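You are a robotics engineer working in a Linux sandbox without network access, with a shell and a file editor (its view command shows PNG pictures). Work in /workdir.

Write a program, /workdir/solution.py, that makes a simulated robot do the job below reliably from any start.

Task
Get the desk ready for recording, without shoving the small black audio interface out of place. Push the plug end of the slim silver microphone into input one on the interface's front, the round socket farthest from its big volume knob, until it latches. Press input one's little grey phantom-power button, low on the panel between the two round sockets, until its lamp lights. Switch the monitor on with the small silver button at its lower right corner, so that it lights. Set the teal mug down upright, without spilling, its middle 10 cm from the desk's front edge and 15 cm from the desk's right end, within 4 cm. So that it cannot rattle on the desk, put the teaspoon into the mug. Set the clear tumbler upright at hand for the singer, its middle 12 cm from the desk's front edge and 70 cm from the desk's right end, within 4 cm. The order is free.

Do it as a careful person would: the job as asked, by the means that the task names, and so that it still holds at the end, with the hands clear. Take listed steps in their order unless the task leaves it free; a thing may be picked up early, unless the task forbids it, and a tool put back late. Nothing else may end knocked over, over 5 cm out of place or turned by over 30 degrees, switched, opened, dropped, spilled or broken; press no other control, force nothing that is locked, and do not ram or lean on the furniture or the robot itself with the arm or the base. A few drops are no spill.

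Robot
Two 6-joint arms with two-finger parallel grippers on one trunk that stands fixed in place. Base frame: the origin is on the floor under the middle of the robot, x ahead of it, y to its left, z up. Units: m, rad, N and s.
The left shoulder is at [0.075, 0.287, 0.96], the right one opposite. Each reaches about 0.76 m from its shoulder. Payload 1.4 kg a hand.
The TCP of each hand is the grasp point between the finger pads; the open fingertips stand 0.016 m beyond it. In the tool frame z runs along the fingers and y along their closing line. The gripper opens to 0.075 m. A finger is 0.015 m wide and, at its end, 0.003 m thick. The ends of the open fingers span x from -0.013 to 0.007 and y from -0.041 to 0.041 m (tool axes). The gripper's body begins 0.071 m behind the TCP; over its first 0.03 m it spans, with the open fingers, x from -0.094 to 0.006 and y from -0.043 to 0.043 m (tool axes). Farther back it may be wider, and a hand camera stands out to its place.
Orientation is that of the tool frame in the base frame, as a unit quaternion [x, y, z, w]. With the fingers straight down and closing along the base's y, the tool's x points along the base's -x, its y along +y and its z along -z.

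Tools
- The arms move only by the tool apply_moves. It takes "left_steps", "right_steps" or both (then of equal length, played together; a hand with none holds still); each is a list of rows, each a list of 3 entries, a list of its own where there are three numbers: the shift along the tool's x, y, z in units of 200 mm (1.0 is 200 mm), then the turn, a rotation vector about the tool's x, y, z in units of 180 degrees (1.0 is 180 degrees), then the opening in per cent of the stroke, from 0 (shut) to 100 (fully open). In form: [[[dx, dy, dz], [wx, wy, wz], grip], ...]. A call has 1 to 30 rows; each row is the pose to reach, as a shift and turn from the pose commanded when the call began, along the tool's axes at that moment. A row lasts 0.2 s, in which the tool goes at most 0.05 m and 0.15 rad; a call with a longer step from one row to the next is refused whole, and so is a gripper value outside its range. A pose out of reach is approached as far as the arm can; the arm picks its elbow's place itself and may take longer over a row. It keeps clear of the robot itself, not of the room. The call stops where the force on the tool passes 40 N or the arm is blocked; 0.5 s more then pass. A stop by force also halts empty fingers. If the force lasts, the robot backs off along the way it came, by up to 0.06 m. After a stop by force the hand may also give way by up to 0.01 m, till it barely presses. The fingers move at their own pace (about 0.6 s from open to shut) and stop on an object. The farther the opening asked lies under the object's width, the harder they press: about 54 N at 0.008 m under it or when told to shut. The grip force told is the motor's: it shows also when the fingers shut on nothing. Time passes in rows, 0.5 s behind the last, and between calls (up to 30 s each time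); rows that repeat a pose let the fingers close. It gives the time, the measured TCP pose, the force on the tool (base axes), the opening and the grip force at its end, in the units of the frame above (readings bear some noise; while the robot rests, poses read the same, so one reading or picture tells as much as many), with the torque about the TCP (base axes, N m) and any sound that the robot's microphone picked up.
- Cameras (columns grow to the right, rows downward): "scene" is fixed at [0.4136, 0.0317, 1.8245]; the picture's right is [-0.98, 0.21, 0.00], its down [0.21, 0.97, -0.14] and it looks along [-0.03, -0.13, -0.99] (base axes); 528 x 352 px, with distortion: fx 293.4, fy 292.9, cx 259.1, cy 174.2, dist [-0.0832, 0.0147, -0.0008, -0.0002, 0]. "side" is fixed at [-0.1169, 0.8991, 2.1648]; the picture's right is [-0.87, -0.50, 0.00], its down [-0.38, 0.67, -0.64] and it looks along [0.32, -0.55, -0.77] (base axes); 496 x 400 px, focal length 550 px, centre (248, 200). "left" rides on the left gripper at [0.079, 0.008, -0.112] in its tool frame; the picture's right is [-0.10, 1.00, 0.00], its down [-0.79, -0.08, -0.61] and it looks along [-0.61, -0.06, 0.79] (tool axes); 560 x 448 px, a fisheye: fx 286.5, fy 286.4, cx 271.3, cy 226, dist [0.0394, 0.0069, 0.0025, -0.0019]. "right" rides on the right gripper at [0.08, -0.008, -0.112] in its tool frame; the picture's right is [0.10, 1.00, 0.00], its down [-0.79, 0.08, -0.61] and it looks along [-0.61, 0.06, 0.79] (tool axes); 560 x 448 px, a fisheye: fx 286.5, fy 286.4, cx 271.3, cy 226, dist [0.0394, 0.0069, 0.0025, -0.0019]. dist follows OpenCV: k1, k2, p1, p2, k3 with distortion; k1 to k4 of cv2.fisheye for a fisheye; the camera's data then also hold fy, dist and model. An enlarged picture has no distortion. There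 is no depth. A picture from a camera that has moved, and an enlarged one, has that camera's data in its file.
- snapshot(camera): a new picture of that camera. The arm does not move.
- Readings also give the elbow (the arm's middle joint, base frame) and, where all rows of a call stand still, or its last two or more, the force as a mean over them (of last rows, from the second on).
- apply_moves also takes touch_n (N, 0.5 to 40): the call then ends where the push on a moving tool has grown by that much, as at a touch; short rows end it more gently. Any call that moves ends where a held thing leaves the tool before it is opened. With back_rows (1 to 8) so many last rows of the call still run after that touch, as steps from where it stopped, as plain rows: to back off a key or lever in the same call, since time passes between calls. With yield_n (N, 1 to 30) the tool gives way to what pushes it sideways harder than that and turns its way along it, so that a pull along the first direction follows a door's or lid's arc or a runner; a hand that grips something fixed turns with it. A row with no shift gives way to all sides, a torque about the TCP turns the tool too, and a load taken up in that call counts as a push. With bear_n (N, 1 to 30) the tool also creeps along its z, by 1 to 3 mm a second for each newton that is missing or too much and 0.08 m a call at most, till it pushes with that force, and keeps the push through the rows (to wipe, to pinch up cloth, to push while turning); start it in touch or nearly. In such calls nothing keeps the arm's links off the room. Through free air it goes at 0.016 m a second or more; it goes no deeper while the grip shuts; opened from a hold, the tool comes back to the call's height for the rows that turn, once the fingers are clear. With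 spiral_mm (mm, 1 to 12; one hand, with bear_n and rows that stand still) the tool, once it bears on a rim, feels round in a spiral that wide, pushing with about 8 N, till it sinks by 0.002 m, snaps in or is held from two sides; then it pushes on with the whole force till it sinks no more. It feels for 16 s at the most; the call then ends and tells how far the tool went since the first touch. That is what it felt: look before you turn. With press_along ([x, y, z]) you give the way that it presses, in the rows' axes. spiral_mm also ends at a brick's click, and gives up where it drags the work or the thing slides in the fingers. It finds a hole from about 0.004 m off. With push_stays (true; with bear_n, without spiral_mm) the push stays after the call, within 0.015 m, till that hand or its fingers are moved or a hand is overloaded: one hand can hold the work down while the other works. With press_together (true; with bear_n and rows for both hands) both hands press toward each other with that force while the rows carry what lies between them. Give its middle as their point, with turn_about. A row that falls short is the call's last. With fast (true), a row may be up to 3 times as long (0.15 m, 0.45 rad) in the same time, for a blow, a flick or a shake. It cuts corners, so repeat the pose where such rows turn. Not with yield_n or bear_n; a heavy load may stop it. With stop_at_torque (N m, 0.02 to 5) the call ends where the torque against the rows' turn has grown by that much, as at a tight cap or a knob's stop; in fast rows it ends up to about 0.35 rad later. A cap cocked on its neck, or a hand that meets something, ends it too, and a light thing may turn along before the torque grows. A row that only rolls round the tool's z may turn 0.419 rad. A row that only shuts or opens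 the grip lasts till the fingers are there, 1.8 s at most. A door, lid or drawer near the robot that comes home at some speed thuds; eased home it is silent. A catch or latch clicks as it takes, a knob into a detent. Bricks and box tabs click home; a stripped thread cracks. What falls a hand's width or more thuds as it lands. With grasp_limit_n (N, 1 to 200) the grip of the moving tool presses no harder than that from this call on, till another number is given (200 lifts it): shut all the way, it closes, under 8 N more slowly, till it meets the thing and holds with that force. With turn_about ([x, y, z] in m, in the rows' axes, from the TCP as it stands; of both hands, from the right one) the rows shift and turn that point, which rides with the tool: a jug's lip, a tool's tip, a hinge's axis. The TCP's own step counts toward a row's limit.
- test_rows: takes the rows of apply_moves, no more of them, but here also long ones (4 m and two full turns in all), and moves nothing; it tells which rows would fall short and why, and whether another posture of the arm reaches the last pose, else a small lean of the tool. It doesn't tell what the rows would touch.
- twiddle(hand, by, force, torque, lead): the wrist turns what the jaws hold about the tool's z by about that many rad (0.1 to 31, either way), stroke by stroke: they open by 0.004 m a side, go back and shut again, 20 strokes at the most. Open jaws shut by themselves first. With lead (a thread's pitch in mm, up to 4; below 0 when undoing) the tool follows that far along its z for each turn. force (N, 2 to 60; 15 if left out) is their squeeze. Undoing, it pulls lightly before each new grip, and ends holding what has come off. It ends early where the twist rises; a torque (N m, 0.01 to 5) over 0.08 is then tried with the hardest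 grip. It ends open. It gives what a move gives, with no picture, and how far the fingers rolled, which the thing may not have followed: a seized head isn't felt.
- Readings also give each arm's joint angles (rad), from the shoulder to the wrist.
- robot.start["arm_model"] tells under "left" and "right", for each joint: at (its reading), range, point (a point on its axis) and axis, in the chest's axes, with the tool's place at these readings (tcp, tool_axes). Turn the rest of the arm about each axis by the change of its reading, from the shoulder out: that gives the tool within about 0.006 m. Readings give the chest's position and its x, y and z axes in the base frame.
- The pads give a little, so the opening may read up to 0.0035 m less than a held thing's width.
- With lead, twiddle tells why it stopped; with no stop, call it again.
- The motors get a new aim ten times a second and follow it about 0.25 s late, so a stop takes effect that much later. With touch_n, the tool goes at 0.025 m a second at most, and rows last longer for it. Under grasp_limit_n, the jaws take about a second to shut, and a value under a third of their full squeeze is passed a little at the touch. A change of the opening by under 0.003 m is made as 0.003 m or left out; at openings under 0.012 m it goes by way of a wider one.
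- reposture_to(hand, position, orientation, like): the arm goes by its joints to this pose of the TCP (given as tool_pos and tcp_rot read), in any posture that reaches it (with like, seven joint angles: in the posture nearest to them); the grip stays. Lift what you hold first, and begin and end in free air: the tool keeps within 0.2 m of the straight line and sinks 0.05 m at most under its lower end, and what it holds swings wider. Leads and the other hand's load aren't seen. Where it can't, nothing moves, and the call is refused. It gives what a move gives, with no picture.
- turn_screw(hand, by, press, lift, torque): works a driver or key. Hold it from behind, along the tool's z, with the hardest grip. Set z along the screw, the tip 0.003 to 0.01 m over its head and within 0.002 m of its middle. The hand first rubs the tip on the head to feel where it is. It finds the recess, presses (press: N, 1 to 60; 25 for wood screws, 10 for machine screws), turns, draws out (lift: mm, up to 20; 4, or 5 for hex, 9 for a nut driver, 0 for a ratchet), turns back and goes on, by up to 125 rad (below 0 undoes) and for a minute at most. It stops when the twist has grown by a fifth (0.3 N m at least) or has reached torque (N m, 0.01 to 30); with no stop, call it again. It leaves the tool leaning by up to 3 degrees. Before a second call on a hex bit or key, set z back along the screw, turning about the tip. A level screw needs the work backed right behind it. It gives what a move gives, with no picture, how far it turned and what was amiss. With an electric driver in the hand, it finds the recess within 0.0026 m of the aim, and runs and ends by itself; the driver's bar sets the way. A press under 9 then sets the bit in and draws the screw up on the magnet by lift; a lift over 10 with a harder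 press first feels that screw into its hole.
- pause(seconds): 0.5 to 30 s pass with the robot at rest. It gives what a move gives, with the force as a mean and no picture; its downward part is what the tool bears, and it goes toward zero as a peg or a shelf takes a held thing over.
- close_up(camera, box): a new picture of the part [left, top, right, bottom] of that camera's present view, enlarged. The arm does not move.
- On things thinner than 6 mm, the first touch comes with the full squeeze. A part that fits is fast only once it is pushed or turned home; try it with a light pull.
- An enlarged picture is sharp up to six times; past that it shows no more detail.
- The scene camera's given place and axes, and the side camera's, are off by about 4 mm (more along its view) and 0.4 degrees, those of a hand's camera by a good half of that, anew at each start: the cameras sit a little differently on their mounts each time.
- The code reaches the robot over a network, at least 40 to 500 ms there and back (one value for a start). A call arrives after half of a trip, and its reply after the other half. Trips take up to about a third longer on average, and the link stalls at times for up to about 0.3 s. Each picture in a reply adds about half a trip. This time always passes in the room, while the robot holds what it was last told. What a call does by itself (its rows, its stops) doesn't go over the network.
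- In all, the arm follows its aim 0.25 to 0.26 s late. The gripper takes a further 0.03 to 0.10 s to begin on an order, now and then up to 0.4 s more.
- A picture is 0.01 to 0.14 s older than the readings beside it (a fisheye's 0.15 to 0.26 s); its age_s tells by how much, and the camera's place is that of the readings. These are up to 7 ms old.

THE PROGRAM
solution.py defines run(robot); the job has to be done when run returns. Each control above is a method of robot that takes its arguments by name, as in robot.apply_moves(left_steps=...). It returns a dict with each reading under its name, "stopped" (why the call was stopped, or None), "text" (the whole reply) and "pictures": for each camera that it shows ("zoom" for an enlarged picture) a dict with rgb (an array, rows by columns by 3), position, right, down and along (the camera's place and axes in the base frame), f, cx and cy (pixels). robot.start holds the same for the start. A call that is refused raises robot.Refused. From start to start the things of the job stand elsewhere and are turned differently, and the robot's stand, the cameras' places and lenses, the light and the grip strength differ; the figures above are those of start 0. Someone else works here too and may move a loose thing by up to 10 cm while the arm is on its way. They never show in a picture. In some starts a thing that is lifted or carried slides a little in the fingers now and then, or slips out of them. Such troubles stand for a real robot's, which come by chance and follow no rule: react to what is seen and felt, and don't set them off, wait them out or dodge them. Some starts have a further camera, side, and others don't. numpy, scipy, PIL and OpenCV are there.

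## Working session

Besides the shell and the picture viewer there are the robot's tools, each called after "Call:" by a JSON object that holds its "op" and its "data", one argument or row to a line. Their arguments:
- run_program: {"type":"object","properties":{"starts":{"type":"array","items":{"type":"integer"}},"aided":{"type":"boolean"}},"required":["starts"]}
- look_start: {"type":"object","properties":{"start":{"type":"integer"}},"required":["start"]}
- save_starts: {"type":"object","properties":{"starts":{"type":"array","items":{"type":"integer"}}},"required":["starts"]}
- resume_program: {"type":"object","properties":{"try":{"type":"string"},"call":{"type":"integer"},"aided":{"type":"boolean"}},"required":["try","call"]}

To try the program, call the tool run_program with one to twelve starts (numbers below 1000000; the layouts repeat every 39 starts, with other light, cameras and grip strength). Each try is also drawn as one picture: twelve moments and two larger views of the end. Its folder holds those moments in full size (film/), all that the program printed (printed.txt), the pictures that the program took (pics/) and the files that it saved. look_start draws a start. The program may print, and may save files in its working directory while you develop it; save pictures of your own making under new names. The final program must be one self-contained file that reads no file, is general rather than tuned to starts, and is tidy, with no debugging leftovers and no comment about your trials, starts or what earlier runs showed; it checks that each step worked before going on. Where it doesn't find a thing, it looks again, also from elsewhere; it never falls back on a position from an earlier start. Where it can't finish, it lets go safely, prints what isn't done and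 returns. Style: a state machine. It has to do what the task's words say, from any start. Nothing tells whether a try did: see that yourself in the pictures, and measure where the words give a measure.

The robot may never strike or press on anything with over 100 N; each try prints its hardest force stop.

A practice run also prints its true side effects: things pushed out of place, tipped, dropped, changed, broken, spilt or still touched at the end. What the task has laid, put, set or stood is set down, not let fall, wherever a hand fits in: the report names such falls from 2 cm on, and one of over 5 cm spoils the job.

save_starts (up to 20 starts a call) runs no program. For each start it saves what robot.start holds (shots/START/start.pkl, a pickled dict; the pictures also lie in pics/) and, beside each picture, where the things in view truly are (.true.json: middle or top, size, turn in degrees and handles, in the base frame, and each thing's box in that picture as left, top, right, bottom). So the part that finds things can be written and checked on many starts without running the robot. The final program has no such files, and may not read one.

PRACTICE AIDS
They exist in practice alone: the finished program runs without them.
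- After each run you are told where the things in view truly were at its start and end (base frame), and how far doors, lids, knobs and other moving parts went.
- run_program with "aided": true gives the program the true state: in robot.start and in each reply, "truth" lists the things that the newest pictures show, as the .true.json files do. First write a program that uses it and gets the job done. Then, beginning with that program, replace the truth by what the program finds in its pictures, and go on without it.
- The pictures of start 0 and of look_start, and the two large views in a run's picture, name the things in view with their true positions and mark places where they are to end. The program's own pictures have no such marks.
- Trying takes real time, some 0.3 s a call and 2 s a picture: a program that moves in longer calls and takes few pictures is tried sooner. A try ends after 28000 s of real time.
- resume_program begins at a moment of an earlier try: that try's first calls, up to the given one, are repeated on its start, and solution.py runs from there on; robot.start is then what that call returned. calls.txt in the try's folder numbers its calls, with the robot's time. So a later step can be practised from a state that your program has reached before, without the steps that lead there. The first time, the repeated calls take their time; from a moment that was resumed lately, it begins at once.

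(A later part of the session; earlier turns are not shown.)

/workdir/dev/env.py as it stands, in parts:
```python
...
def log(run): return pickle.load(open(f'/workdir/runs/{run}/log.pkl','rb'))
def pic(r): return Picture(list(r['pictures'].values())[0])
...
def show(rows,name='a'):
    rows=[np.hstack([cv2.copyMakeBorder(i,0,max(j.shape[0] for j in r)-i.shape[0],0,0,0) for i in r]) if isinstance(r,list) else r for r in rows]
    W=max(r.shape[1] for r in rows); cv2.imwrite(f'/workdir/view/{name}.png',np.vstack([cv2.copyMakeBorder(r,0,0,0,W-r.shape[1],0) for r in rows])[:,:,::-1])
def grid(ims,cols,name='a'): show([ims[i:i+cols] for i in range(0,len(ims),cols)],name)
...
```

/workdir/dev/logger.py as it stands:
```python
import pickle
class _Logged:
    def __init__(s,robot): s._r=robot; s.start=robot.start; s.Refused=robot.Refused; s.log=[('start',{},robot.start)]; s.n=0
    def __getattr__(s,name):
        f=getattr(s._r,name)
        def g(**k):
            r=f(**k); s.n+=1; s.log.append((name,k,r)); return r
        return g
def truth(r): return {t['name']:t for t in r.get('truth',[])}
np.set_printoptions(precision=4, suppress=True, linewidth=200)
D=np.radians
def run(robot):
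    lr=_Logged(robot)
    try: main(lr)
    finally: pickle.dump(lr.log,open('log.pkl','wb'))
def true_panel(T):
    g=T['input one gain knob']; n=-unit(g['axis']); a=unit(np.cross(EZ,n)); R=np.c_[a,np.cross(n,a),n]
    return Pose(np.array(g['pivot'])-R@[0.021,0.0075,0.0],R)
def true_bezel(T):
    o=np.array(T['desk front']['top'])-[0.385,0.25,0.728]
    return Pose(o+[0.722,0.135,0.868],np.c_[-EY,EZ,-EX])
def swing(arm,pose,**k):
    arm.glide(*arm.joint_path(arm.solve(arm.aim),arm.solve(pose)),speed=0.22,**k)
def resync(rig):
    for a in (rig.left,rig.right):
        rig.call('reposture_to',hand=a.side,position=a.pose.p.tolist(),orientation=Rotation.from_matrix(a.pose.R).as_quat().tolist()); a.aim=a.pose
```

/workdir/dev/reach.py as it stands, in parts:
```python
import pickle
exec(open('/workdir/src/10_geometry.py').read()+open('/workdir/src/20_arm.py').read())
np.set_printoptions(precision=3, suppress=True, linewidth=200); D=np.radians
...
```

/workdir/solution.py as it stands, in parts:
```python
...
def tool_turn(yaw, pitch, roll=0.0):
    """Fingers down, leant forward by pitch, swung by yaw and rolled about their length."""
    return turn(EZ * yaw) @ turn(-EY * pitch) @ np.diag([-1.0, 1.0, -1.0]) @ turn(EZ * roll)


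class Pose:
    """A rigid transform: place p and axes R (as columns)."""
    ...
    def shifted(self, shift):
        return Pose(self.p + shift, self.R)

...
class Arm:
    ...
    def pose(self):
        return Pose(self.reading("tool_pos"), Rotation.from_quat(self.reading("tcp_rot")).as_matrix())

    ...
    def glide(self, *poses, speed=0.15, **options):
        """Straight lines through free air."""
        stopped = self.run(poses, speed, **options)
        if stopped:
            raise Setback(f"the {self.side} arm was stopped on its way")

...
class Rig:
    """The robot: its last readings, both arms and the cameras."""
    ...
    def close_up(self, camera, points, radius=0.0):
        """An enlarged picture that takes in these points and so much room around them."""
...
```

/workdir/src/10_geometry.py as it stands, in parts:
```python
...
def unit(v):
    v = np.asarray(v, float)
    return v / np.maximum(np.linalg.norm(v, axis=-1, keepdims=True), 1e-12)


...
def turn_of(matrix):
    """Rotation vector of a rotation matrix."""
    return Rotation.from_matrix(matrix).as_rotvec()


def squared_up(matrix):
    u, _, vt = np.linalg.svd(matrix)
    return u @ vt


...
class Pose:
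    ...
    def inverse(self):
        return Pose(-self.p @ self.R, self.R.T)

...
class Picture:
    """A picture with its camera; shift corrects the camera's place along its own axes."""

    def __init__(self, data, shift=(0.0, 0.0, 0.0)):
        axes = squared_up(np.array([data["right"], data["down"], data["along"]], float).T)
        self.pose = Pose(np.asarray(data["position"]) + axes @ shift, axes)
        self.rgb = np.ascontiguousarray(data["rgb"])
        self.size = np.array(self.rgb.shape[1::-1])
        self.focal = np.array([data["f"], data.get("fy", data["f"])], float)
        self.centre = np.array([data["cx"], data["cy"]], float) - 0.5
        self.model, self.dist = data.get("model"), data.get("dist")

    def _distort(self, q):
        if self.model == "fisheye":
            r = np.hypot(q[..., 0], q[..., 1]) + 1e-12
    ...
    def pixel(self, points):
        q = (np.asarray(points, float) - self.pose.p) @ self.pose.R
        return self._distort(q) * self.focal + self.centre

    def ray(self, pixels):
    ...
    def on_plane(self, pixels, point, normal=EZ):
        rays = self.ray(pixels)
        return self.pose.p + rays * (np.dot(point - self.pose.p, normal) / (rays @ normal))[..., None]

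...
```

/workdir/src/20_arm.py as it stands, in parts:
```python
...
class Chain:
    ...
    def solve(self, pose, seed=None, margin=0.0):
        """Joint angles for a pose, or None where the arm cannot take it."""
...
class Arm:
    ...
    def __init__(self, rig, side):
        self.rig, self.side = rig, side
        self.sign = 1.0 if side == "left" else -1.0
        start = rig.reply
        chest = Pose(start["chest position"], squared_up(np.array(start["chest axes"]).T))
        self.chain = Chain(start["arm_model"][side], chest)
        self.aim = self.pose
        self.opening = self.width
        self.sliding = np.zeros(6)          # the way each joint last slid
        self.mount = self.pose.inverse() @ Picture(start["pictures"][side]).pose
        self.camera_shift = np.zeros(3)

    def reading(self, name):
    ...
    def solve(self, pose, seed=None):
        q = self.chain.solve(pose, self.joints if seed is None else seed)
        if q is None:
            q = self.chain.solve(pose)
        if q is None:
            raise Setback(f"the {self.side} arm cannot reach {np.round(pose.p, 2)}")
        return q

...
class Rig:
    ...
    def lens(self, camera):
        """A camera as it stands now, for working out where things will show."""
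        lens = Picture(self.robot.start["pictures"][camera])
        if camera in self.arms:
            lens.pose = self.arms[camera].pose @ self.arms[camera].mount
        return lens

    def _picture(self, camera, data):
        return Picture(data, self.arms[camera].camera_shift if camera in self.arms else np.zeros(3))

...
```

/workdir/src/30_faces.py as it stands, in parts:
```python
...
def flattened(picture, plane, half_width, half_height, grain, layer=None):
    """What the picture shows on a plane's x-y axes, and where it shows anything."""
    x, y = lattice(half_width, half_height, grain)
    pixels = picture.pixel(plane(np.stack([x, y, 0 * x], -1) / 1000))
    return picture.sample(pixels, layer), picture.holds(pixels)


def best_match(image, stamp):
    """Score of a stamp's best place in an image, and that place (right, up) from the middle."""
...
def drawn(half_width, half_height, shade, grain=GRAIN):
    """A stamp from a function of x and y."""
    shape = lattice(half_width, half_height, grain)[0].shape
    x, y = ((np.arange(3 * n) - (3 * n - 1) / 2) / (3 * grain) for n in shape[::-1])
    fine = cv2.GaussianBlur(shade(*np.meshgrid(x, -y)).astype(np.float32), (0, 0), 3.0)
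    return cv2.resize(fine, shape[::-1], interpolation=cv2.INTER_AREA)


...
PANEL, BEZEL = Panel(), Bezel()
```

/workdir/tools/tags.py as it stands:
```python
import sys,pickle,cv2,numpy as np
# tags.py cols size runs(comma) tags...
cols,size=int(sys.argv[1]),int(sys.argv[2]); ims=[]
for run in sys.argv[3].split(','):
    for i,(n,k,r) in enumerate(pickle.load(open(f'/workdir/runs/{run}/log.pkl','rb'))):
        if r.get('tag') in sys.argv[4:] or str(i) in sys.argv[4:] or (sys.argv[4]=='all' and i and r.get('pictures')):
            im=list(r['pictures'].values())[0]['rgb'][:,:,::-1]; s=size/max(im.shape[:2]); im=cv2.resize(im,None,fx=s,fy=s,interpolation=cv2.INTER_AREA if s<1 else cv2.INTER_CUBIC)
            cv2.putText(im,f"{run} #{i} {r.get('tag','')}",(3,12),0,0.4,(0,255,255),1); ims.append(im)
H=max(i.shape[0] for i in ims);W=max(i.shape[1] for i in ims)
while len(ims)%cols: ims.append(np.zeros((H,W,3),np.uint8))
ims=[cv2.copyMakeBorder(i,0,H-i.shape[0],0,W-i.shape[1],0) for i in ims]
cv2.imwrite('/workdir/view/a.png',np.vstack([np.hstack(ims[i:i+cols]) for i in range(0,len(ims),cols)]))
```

View /workdir/view/a.png

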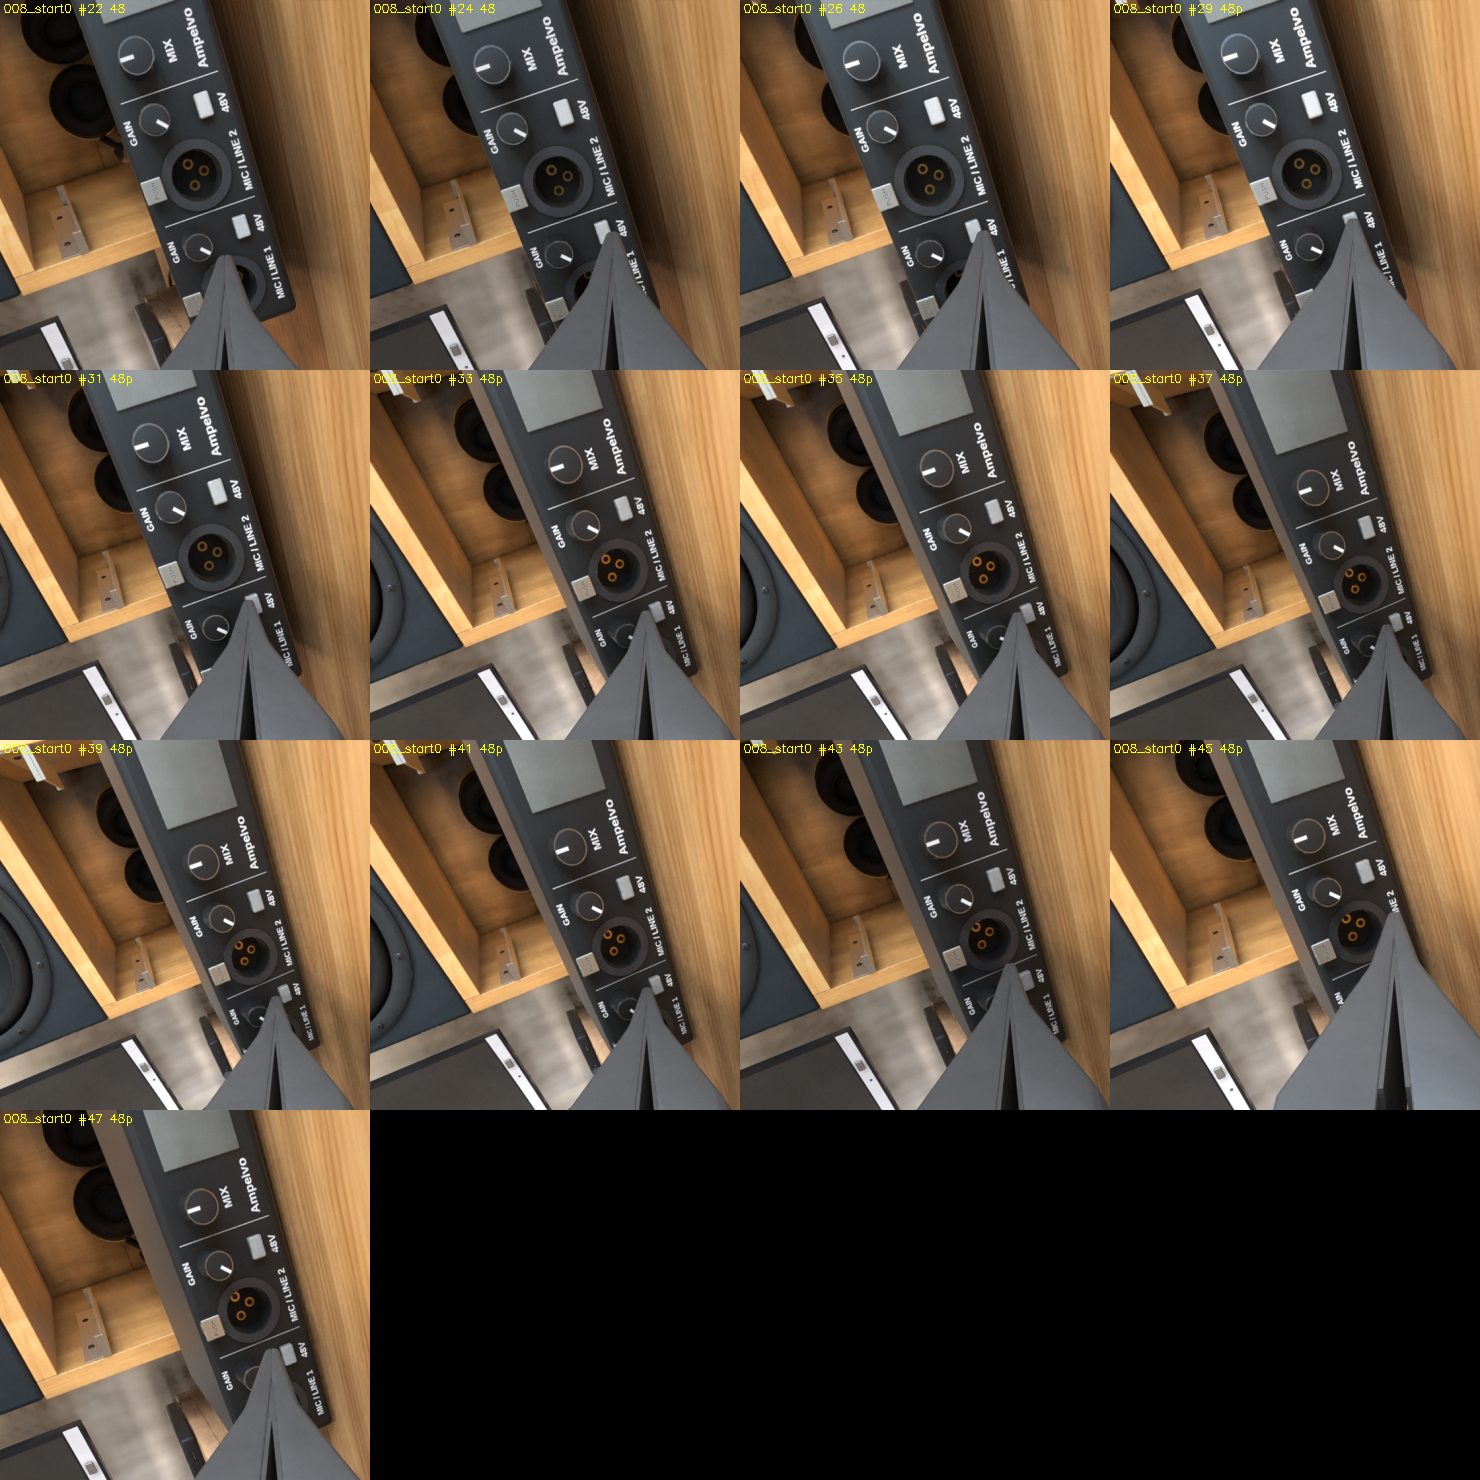

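View /workdir/runs/008_start0/film.png

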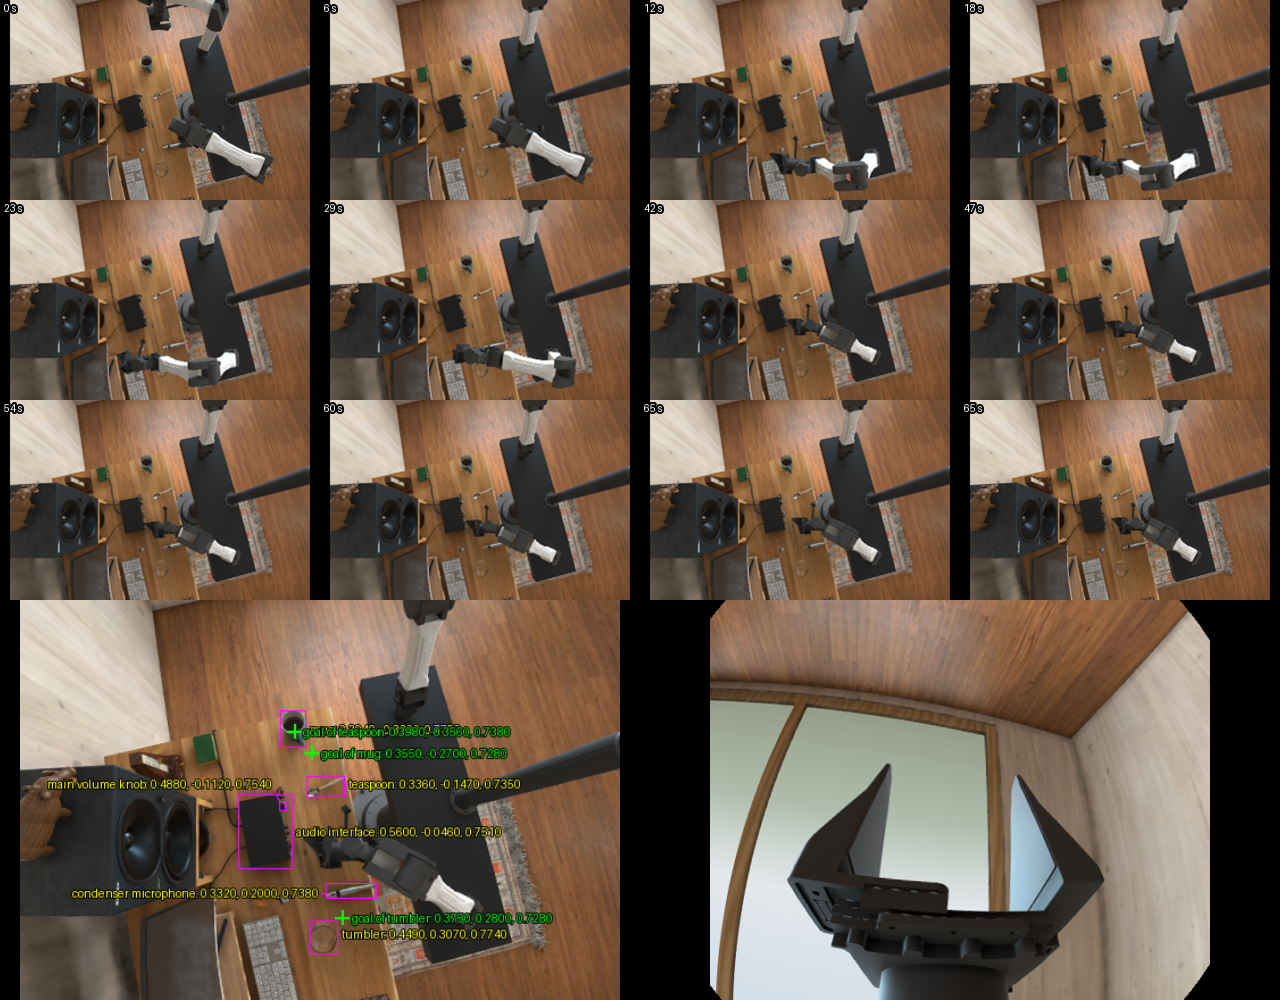

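```bash
cd /workdir
cat > dev/e6.py <<'E'
TIP=np.array([0,0,0.016])
def main(robot):
    rig=Rig(robot); T=truth(robot.start); L,R=rig.left,rig.right
    def tag(t): robot.log[-1][2]['tag']=t
    resync(rig)
    P=true_panel(T)
    L.opening=0; R.opening=0
    def look(t):
        rig.close_up('left',P([0.09,-0.01,0]),0.125); tag(t); print(truth(robot.log[-1][2]).get('audio interface'))
        rig.close_up('left',P([0.185,-0.02,0]),0.05); tag(t)
    Rm=tool_turn(D(-60),D(55),D(0)); p=Pose(P([-0.04,0,0.09]),Rm); p.p[2]=0.765
    swing(L,p.shifted([0,0,0.13])); L.glide(p,rest=1); look('a')
    Rm=tool_turn(D(60),D(50),D(0)); p=Pose(P([0.23,0,0.03]),Rm); p.p[2]=0.765
    swing(R,p.shifted([0,0,0.15])); R.glide(p,rest=1); rig.close_up('right',P([0.19,-0.02,-0.02]),0.08); tag('r')
    R.glide(p.shifted([0,0,0.13]))
    Rm=tool_turn(D(25),D(35),D(0)); top=P([0.05,0.0215,-0.05]); p=Pose(top-Rm@TIP,Rm)
    R.glide(p.shifted([0,0,0.06]),p.shifted([0,0,0.012]),rest=1)
    for dz in (0.0,-0.005,-0.010,-0.015,-0.02,-0.03,0.03):
        st=R.run([p.shifted([0,0,dz])],0.02,rest=2); print(dz,st,R.force,R.pose.p-p.p,[l for l in rig.reply['text'].split('\n') if 'heard' in l]); look('b')
E
cat src/*.py dev/logger.py dev/e6.py > solution.py
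```

```text
(no output)
```

Call:
{"op": "run_program", "data": {
  "starts": [5],
  "aided": true
}}

```text
start 5: the program ran to its end; ended at 35 s after 32 calls; force stops 0; side effects: none; picture: runs/009_start5/film.png
truly, at the start (base frame, m): audio interface middle [0.559, -0.061, 0.761], turned -79.0 degrees; mug middle [0.419, -0.274, 0.775], turned -62.0 degrees; desk front top [0.385, 0.25, 0.728], turned -90.0 degrees; teaspoon middle [0.413, -0.045, 0.735], turned -84.0 degrees; tumbler middle [0.533, 0.138, 0.775], turned 98.0 degrees; condenser microphone middle [0.332, 0.2, 0.738], turned -90.0 degrees; input two gain knob middle [0.487, -0.051, 0.78], turned to 0.0 degrees (shut 0.0, open 270.0); monitor mix knob middle [0.491, -0.069, 0.779], turned to 135.0 degrees (shut 0.0, open 270.0); input one gain knob middle [0.478, -0.008, 0.779], turned to 0.0 degrees (shut 0.0, open 270.0); main volume knob middle [0.503, -0.139, 0.776], turned to 45.0 degrees (shut 0.0, open 270.0); headphone volume knob middle [0.51, -0.167, 0.783], turned to 0.0 degrees (shut 0.0, open 270.0); headphone plug middle [0.515, -0.167, 0.755], turned -79.0 degrees; memory card middle [0.546, 0.182, 0.729], turned -78.0 degrees
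truly, at the end (base frame, m): audio interface middle [0.556, -0.059, 0.751], turned -80.0 degrees; input one phantom power button middle [0.479, -0.005, 0.741], slid to -0.0 (shut 0.0, open 0.002); mug middle [0.419, -0.274, 0.775], turned -62.0 degrees; desk front top [0.385, 0.25, 0.728], turned -90.0 degrees; teaspoon middle [0.413, -0.045, 0.735], turned -84.0 degrees; tumbler middle [0.533, 0.138, 0.775], turned 98.0 degrees; input two release tab middle [0.479, -0.026, 0.767], turned to -0.0 degrees (shut 0.0, open 30.0); input two gain knob middle [0.482, -0.047, 0.76], turned to 0.0 degrees (shut 0.0, open 270.0); monitor mix knob middle [0.485, -0.066, 0.759], turned to 135.0 degrees (shut 0.0, open 270.0); input one gain knob middle [0.474, -0.005, 0.759], turned to 0.0 degrees (shut 0.0, open 270.0); input two phantom power button middle [0.487, -0.047, 0.742], slid to -0.0 (shut 0.0, open 0.002); input one release tab middle [0.472, 0.016, 0.766], turned to -0.0 degrees (shut 0.0, open 30.0); main volume knob middle [0.496, -0.136, 0.754], turned to 45.0 degrees (shut 0.0, open 270.0); headphone volume knob middle [0.502, -0.165, 0.762], turned to 0.0 degrees (shut 0.0, open 270.0); headphone plug middle [0.515, -0.172, 0.742], turned -81.0 degrees; condenser microphone middle [0.332, 0.2, 0.738], turned -90.0 degrees
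truly, parts that move: input two gain knob turns from 0 (shut) to 270 (open) degrees: 0 at the start, 0 to 0 on the way, 0 at the end; monitor mix knob turns from 0 (shut) to 270 (open) degrees: 135 at the start, 135 to 135 on the way, 135 at the end; input one gain knob turns from 0 (shut) to 270 (open) degrees: 0 at the start, 0 to 0 on the way, 0 at the end; main volume knob turns from 0 (shut) to 270 (open) degrees: 45 at the start, 45 to 45 on the way, 45 at the end; headphone volume knob turns from 0 (shut) to 270 (open) degrees: 0 at the start, 0 to 0 on the way, 0 at the end; enter key slides from 0 (shut) to 2 (open) mm: -0 at the start, -0 to -0 on the way, -0 at the end; keypad point key slides from 0 (shut) to 2 (open) mm: -0 at the start, -0 to -0 on the way, -0 at the end; input one phantom power button slides from 0 (shut) to 2 (open) mm: -0 at the start, -0 to -0 on the way, -0 at the end
{'name': 'audio interface', 'centre': [0.559, -0.061, 0.761], 'size': [0.213, 0.043, 0.129], 'yaw': -79.0, 'tilt': 82, 'foot_top_z': [0.728, 0.795]}
0.0 None [ 0.42 -0.25  2.26] [0.0019 0.0012 0.0088] []
{'name': 'audio interface', 'centre': [0.559, -0.061, 0.761], 'size': [0.213, 0.043, 0.129], 'yaw': -79.0, 'tilt': 82, 'foot_top_z': [0.728, 0.795]}
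-0.005 None [ 0.17 -0.3   2.21] [0.0019 0.0011 0.0029] []
{'name': 'audio interface', 'centre': [0.559, -0.061, 0.761], 'size': [0.213, 0.043, 0.129], 'yaw': -79.0, 'tilt': 82, 'foot_top_z': [0.728, 0.795]}
-0.01 None [0.12 0.   2.84] [0.0034 0.0004 0.0007] []
{'name': 'audio interface', 'centre': [0.559, -0.061, 0.761], 'size': [0.213, 0.043, 0.129], 'yaw': -79.0, 'tilt': 82, 'foot_top_z': [0.728, 0.795]}
-0.015 None [-0.98 -0.84  2.94] [ 0.0063  0.0032 -0.0005] []
{'name': 'audio interface', 'centre': [0.559, -0.061, 0.761], 'size': [0.213, 0.043, 0.129], 'yaw': -79.0, 'tilt': 82, 'foot_top_z': [0.728, 0.795]}
-0.02 None [-0.14 -0.31  2.49] [ 0.0088  0.0048 -0.0047] []
{'name': 'audio interface', 'centre': [0.556, -0.059, 0.751], 'size': [0.213, 0.043, 0.129], 'yaw': -80.0, 'tilt': 90, 'foot_top_z': [0.728, 0.775]}
-0.03 None [-0.96 -0.79  4.61] [ 0.0075  0.0037 -0.0117] []
{'name': 'audio interface', 'centre': [0.556, -0.059, 0.751], 'size': [0.213, 0.043, 0.129], 'yaw': -80.0, 'tilt': 90, 'foot_top_z': [0.728, 0.775]}
0.03 None [ 0.59  0.07 -2.39] [-0.0024 -0.0024  0.019 ] []
{'name': 'audio interface', 'centre': [0.556, -0.059, 0.751], 'size': [0.213, 0.043, 0.129], 'yaw': -80.0, 'tilt': 90, 'foot_top_z': [0.728, 0.775]}
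```

```bash
cd /workdir && python tools/tags.py 3 480 009_start5 5 6 9 26 28 29
```

```text
(no output)
```

View /workdir/view/a.png

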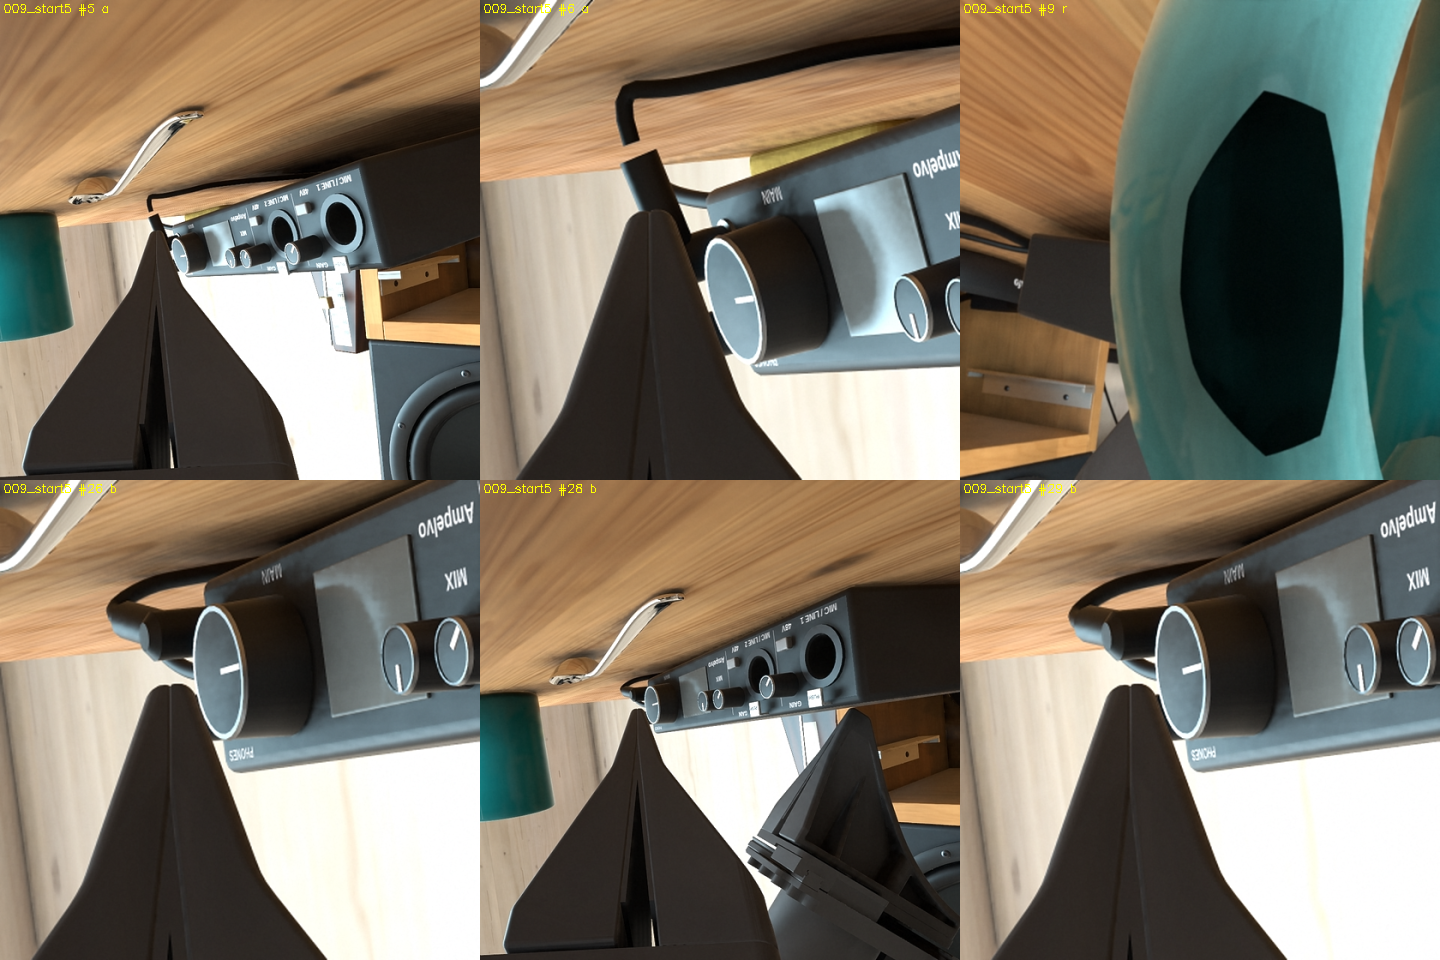

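```bash
cd /workdir
cat > dev/ft.py <<'E'
exec(open('dev/env.py').read())
ims=[]
for s in range(0,39,2):
    st=pickle.load(open(f'shots/{s}/start.pkl','rb'))
    row=[]
    for side in ('left','right'):
        p=Picture(st['pictures'][side]); tool=Pose(st[side+'_tool_pos'],Rotation.from_quat(st[side+'_tcp_rot']).as_matrix()); m=tool.inverse()@p.pose
        if s<10: print(s,side,(m.p*1e3).round(1),np.degrees(turn_of(m.R)).round(2),p.focal,p.centre,st[side+'_gripper_width'])
        for sg in (-1,1):
            a=tool([0.005,sg*(st[side+'_gripper_width']/2+0.0015),0.016]); z=unit(p.pose.p-a); x=unit(tool.R[:,1]-z*(z@tool.R[:,1])); 
            f,_=flattened(p,Pose(a,np.c_[x,np.cross(z,x),z]),12,12,6); f=f.copy(); cv2.circle(f,(72,72),2,(0,255,0)); ims.append(f)
grid(ims,8)
E
python dev/ft.py
```

```text
0 left [  79.5    9.  -111.4] [-28.42 -31.39  91.75] [286.5 286.4] [270.8 225.5] 0.0749
0 right [  79.9   -6.8 -112.8] [-30.6 -27.8  81. ] [286.5 286.4] [270.8 225.5] 0.0749
2 left [  80.2    8.4 -112.1] [-28.42 -31.43  91.68] [286.5 286.4] [270.8 225.5] 0.075
2 right [  80.    -7.4 -112.6] [-30.65 -27.77  81.08] [286.5 286.4] [270.8 225.5] 0.075
4 left [  80.3    6.8 -111.7] [-28.49 -31.28  91.65] [286.5 286.4] [270.8 225.5] 0.075
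4 right [  80.1   -9.  -113.2] [-30.69 -27.56  81.17] [286.5 286.4] [270.8 225.5] 0.075
6 left [  80.3    8.3 -111.7] [-28.35 -31.33  91.76] [286.5 286.4] [270.8 225.5] 0.075
6 right [  80.3   -7.2 -112.8] [-30.48 -27.77  81.15] [286.5 286.4] [270.8 225.5] 0.075
8 left [  80.4    7.1 -111.7] [-28.44 -31.46  91.8 ] [286.5 286.4] [270.8 225.5] 0.075
8 right [  80.2   -8.6 -113. ] [-30.58 -27.74  81.22] [286.5 286.4] [270.8 225.5] 0.075
```

View /workdir/view/a.png

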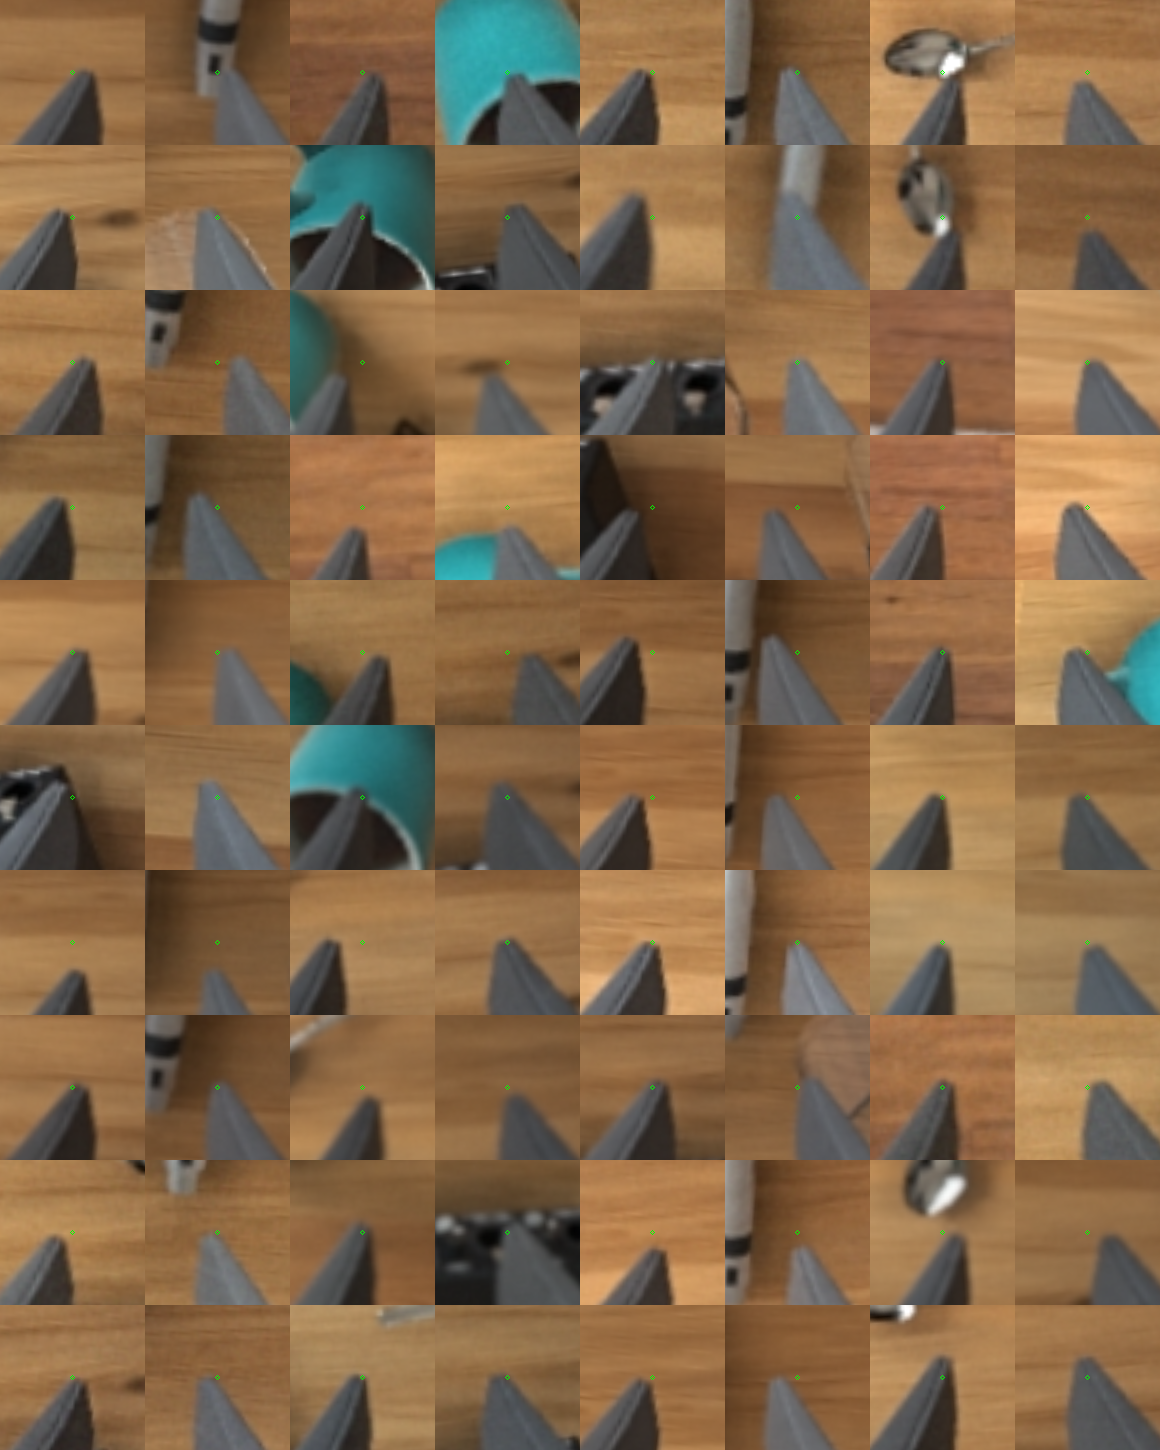

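```bash
cd /workdir && cat > dev/ft2.py <<'E'
exec(open('dev/env.py').read())
for run in ['007_start0','007_start11']:
  last=None
  for n,k,r in log(run):
    if 'left_tool_pos' in r: last=r
    for side in ('left','right'):
        d=r.get('pictures',{}).get(side) or (r['pictures']['zoom'] if n=='close_up' and k['camera']==side else None)
        if d is None: continue
        tool=Pose(last[side+'_tool_pos'],Rotation.from_quat(last[side+'_tcp_rot']).as_matrix()); p=Picture(d); m=tool.inverse()@p.pose
        print(run,n,side,(m.p*1e3).round(1),np.degrees(turn_of(m.R)).round(2) if n!='close_up' else '','left_tool_pos' in r)
E
python dev/ft2.py
```

```text
007_start0 start left [  79.5    9.  -111.4] [-28.42 -31.39  91.75] True
007_start0 start right [  79.9   -6.8 -112.8] [-30.6 -27.8  81. ] True
007_start0 snapshot right [  79.5   -6.4 -113.4] [-30.47 -27.74  81.03] False
007_start0 close_up right [  79.5   -6.4 -113.4]  False
007_start0 snapshot right [  79.5   -6.6 -113.3] [-30.5  -27.8   81.01] False
007_start0 close_up right [  79.5   -6.6 -113.3]  False
007_start0 snapshot left [  79.8    9.  -112. ] [-28.47 -31.3   91.66] False
007_start0 close_up left [  79.8    9.  -112. ]  False
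007_start0 close_up left [  79.9    9.1 -111.7]  False
007_start0 snapshot left [  78.2    8.4 -112.6] [-28.38 -31.42  91.79] False
007_start0 close_up left [  78.2    8.4 -112.6]  False
007_start0 snapshot left [  78.3    8.4 -112.4] [-28.39 -31.38  91.65] False
007_start0 close_up left [  78.3    8.4 -112.4]  False
007_start0 snapshot left [  78.3    8.4 -112.2] [-28.39 -31.35  91.69] False
007_start0 close_up left [  78.3    8.4 -112.2]  False
007_start11 start left [  79.9    6.5 -111.8] [-28.55 -31.22  91.71] True
007_start11 start right [  79.8   -8.6 -113.2] [-30.56 -27.64  80.97] True
007_start11 snapshot right [  80.    -8.8 -113. ] [-30.7  -27.64  81.05] False
007_start11 close_up right [  80.    -8.9 -113. ]  False
007_start11 snapshot right [  79.5   -8.7 -113. ] [-30.62 -27.65  81.04] False
007_start11 close_up right [  79.5   -8.7 -113. ]  False
007_start11 snapshot left [  80.4    6.5 -112. ] [-28.53 -31.35  91.69] False
007_start11 close_up left [  80.4    6.5 -112. ]  False
007_start11 close_up left [  80.3    6.6 -111.7]  False
007_start11 snapshot left [  80.8    7.8 -111.9] [-28.64 -31.41  91.77] False
007_start11 close_up left [  80.8    7.8 -111.9]  False
007_start11 snapshot left [  80.3    8.6 -111.3] [-28.54 -31.44  91.69] False
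007_start11 close_up left [  80.5    8.3 -111.3]  False
007_start11 snapshot left [  80.8    7.8 -112. ] [-28.59 -31.46  91.67] False
007_start11 close_up left [  80.8    7.8 -112. ]  False
```

```bash
cd /workdir && python - <<'E'
s=open('src/10_geometry.py').read()
s=s.replace('''    """A picture with its camera; shift corrects the camera's place along its own axes."""

    def __init__(self, data, shift=(0.0, 0.0, 0.0)):
        axes = squared_up(np.array([data["right"], data["down"], data["along"]], float).T)
        self.pose = Pose(np.asarray(data["position"]) + axes @ shift, axes)
''','''    """A picture with its camera; place, if given, replaces the camera's stated place."""

    def __init__(self, data, place=None):
        axes = squared_up(np.array([data["right"], data["down"], data["along"]], float).T)
        self.pose = Pose(data["position"] if place is None else place, axes)
''')
open('src/10_geometry.py','w').write(s)
s=open('src/20_arm.py').read()
s=s.replace("        self.camera_shift = np.zeros(3)\n","")
s=s.replace("Picture(data, self.arms[camera].camera_shift if camera in self.arms else np.zeros(3))","Picture(data, self.lens(camera).pose.p if camera in self.arms else None)")
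open('src/20_arm.py','w').write(s)
E
cat > src/32_fingers.py <<'E'


# ---------------------------------------------------------------- fingers

TIP = np.array([0.0, 0.0, 0.016])                 # middle of the shut fingers' ends, in tool axes
FINGER = np.array([[x, y, z] for z, xs, ys in ((16, (-5, 5), (0, 2.8)), (-9, (-28, 5.6), (0, 12.5)))
                   for x in xs for y in ys]) / 1000          # the end of one finger, from its inner face


def facing(picture, point, across):
    """A plane through a point that faces the camera."""
    z = unit(picture.pose.p - point)
    x = unit(across - z * (z @ across))
    return Pose(point, np.c_[x, np.cross(z, x), z])


def camera_offset(picture, tool, width):
    """How far the hand's camera sits from its stated place (tool axes), by where the fingertips show."""
    grain, places, rays = 4.0, [], []
    rgb = picture.rgb.astype(np.float32)
    layers = [np.sqrt(rgb.sum(2)), (rgb[..., 0] - rgb[..., 2]) / (rgb.sum(2) + 30)]
    for side in (-1, 1):
        corners = tool((FINGER + [0, width / 2, 0]) * [1, side, 1])
        plane = facing(picture, tool([0.005, side * (width / 2 + 0.0014), 0.013]), tool.R[:, 1])
        shadow = plane.inverse()(picture.on_plane(picture.pixel(corners), plane.p, plane.R[:, 2]))
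        hull = cv2.convexHull((shadow[:, :2] * 1000).astype(np.float32), clockwise=False)[:, 0]
        edges = list(zip(hull, np.roll(hull, -1, 0) - hull))
        stamp = drawn(7, 5, lambda x, y: ~np.all([d[0] * (y - a[1]) > d[1] * (x - a[0]) for a, d in edges], 0), grain)
        score, offset = max((best_match(flattened(picture, plane, 15, 13, grain, layer)[0], stamp)
                             for layer in layers), key=lambda match: match[0])
        if score < 0.88:
            return None
        places.append(plane.p)
        rays.append(picture.ray(picture.pixel(plane(np.r_[offset / grain / 1000, 0]))))
    across = [np.eye(3) - np.outer(ray, ray) for ray in rays]
    camera = np.linalg.solve(sum(across), sum(m @ p for m, p in zip(across, places)))
    offset = (camera - picture.pose.p) @ tool.R
    return offset if np.linalg.norm(offset) < 0.012 else None
E
cat > dev/ft.py <<'E'
exec(open('dev/env.py').read())
out={'left':[],'right':[]}
for s in range(39):
    st=pickle.load(open(f'shots/{s}/start.pkl','rb'))
    for side in ('left','right'):
        p=Picture(st['pictures'][side]); tool=Pose(st[side+'_tool_pos'],Rotation.from_quat(st[side+'_tcp_rot']).as_matrix()); m=tool.inverse()@p.pose
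        o=camera_offset(p,tool,st[side+'_gripper_width'])
        if o is not None: out[side].append(np.r_[o@m.R,m.p+o,m.p]*1e3)
        if s in(0,3,11): print(s,side,None if o is None else ((m.p+o)*1e3).round(1))
for k,v in out.items(): v=np.array(v); print(k,len(v),v.mean(0).round(2),v.std(0).round(2))
for run in ['007_start0','007_start11','005_start3']:
  last=None
  for n,k,r in log(run):
    if 'left_tool_pos' in r: last=r
    if n in('snapshot','close_up') and k['camera'] in out:
        side=k['camera']; tool=Pose(last[side+'_tool_pos'],Rotation.from_quat(last[side+'_tcp_rot']).as_matrix()); p=pic(r); m=tool.inverse()@p.pose
        o=camera_offset(p,tool,last[side+'_gripper_width'])
        if o is not None: print(run,n,side,((m.p+o)*1e3).round(1))
E
python dev/ft.py
```

```text
0 left None
0 right None
3 left [  78.9    6.5 -111.9]
3 right None
11 left [  79.3    7.  -115. ]
11 right None
left 28 [   0.55   -0.75    0.5    79.71    8.26 -110.94   79.48    7.68 -111.8 ] [1.94 1.6  2.29 1.83 1.76 2.01 0.8  0.82 0.17]
right 12 [   0.31   -0.67    1.07   79.35   -7.63 -111.7    79.45   -7.95 -112.96] [1.72 0.9  3.63 2.02 1.42 3.14 0.66 0.68 0.17]
007_start0 snapshot right [  82.3   -8.4 -114.6]
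007_start0 close_up right [  82.1   -8.5 -114.6]
007_start0 close_up left [  80.1    7.4 -111.5]
007_start11 close_up left [  79.6    7.1 -114.9]
005_start3 snapshot left [  80.1    6.2 -113. ]
```

```bash
cd /workdir && cat > dev/ft3.py <<'E'
exec(open('dev/env.py').read())
ims=[]
for run in ['007_start0','007_start11','005_start3']:
  last=None
  for n,k,r in log(run):
    if 'left_tool_pos' in r: last=r
    if n in('close_up',) and k['camera'] in ('left','right'):
        side=k['camera']; tool=Pose(last[side+'_tool_pos'],Rotation.from_quat(last[side+'_tcp_rot']).as_matrix()); p=pic(r); w=last[side+'_gripper_width']
        o=camera_offset(p,tool,w)
        if o is None: continue
        p.pose.p+=tool.R@o
        for sg in(-1,1):
            c=tool((FINGER+[0,w/2,0])*[1,sg,1]); pl=facing(p,tool([0.005,sg*(w/2+0.0014),0.013]),tool.R[:,1]); f=flattened(p,pl,10,10,12)[0].copy()
            sh=pl.inverse()(p.on_plane(p.pixel(c),pl.p,pl.R[:,2]))[:,:2]*[12000,-12000]+120
            cv2.polylines(f,[cv2.convexHull(sh.astype(np.int32))],True,(0,255,0)); ims.append(f)
grid(ims,6)
E
python dev/ft3.py
```

```text
(no output)
```

View /workdir/view/a.png

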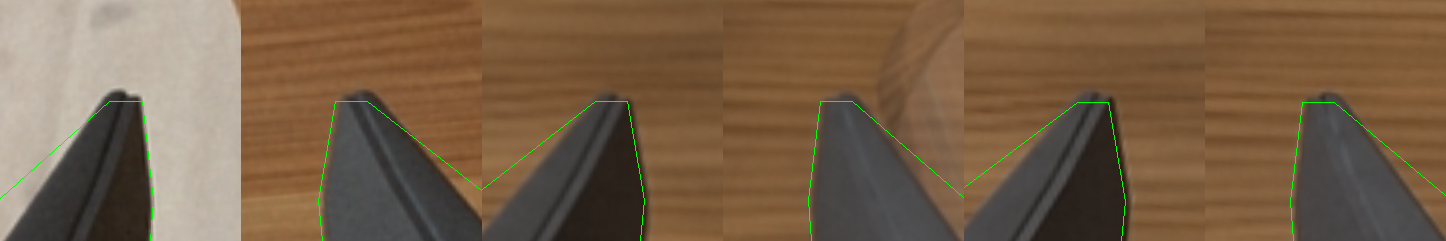

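```bash
cd /workdir && sed -i 's/(-9, (-28, 5.6), (0, 12.5))/(-9, (-28, 5.6), (0, 7.8))/; s/(16, (-5, 5), (0, 2.8))/(16, (-5, 5), (0, 3))/' src/32_fingers.py && python dev/ft.py && python dev/ft3.py
```

```text
0 left None
0 right None
3 left [  78.2    6.4 -111.2]
3 right [  81.5   -7.4 -112.1]
11 left [  78.5    6.9 -114.4]
11 right None
left 28 [   0.56   -0.51    1.5    78.92    8.19 -110.3    79.48    7.68 -111.8 ] [1.95 1.59 2.26 1.82 1.76 1.98 0.8  0.82 0.17]
right 21 [  -0.06   -0.82    2.12   78.97   -7.76 -110.72   79.62   -7.76 -112.9 ] [1.63 1.2  2.76 2.01 1.22 2.29 0.65 0.76 0.22]
007_start0 snapshot right [  80.5   -8.1 -113.1]
007_start0 close_up right [  80.8   -8.4 -113.6]
007_start0 snapshot right [  81.5   -8.4 -114.2]
007_start0 close_up right [  81.4   -8.5 -114.2]
007_start0 close_up left [  79.4    7.3 -111. ]
007_start11 snapshot right [  79.8   -7.  -113.4]
007_start11 close_up right [  79.8   -7.1 -113.5]
007_start11 close_up left [  78.9    7.  -114.2]
005_start3 snapshot left [  79.2    6.1 -112.4]
005_start3 close_up left [  79.1    6.  -112.3]
```

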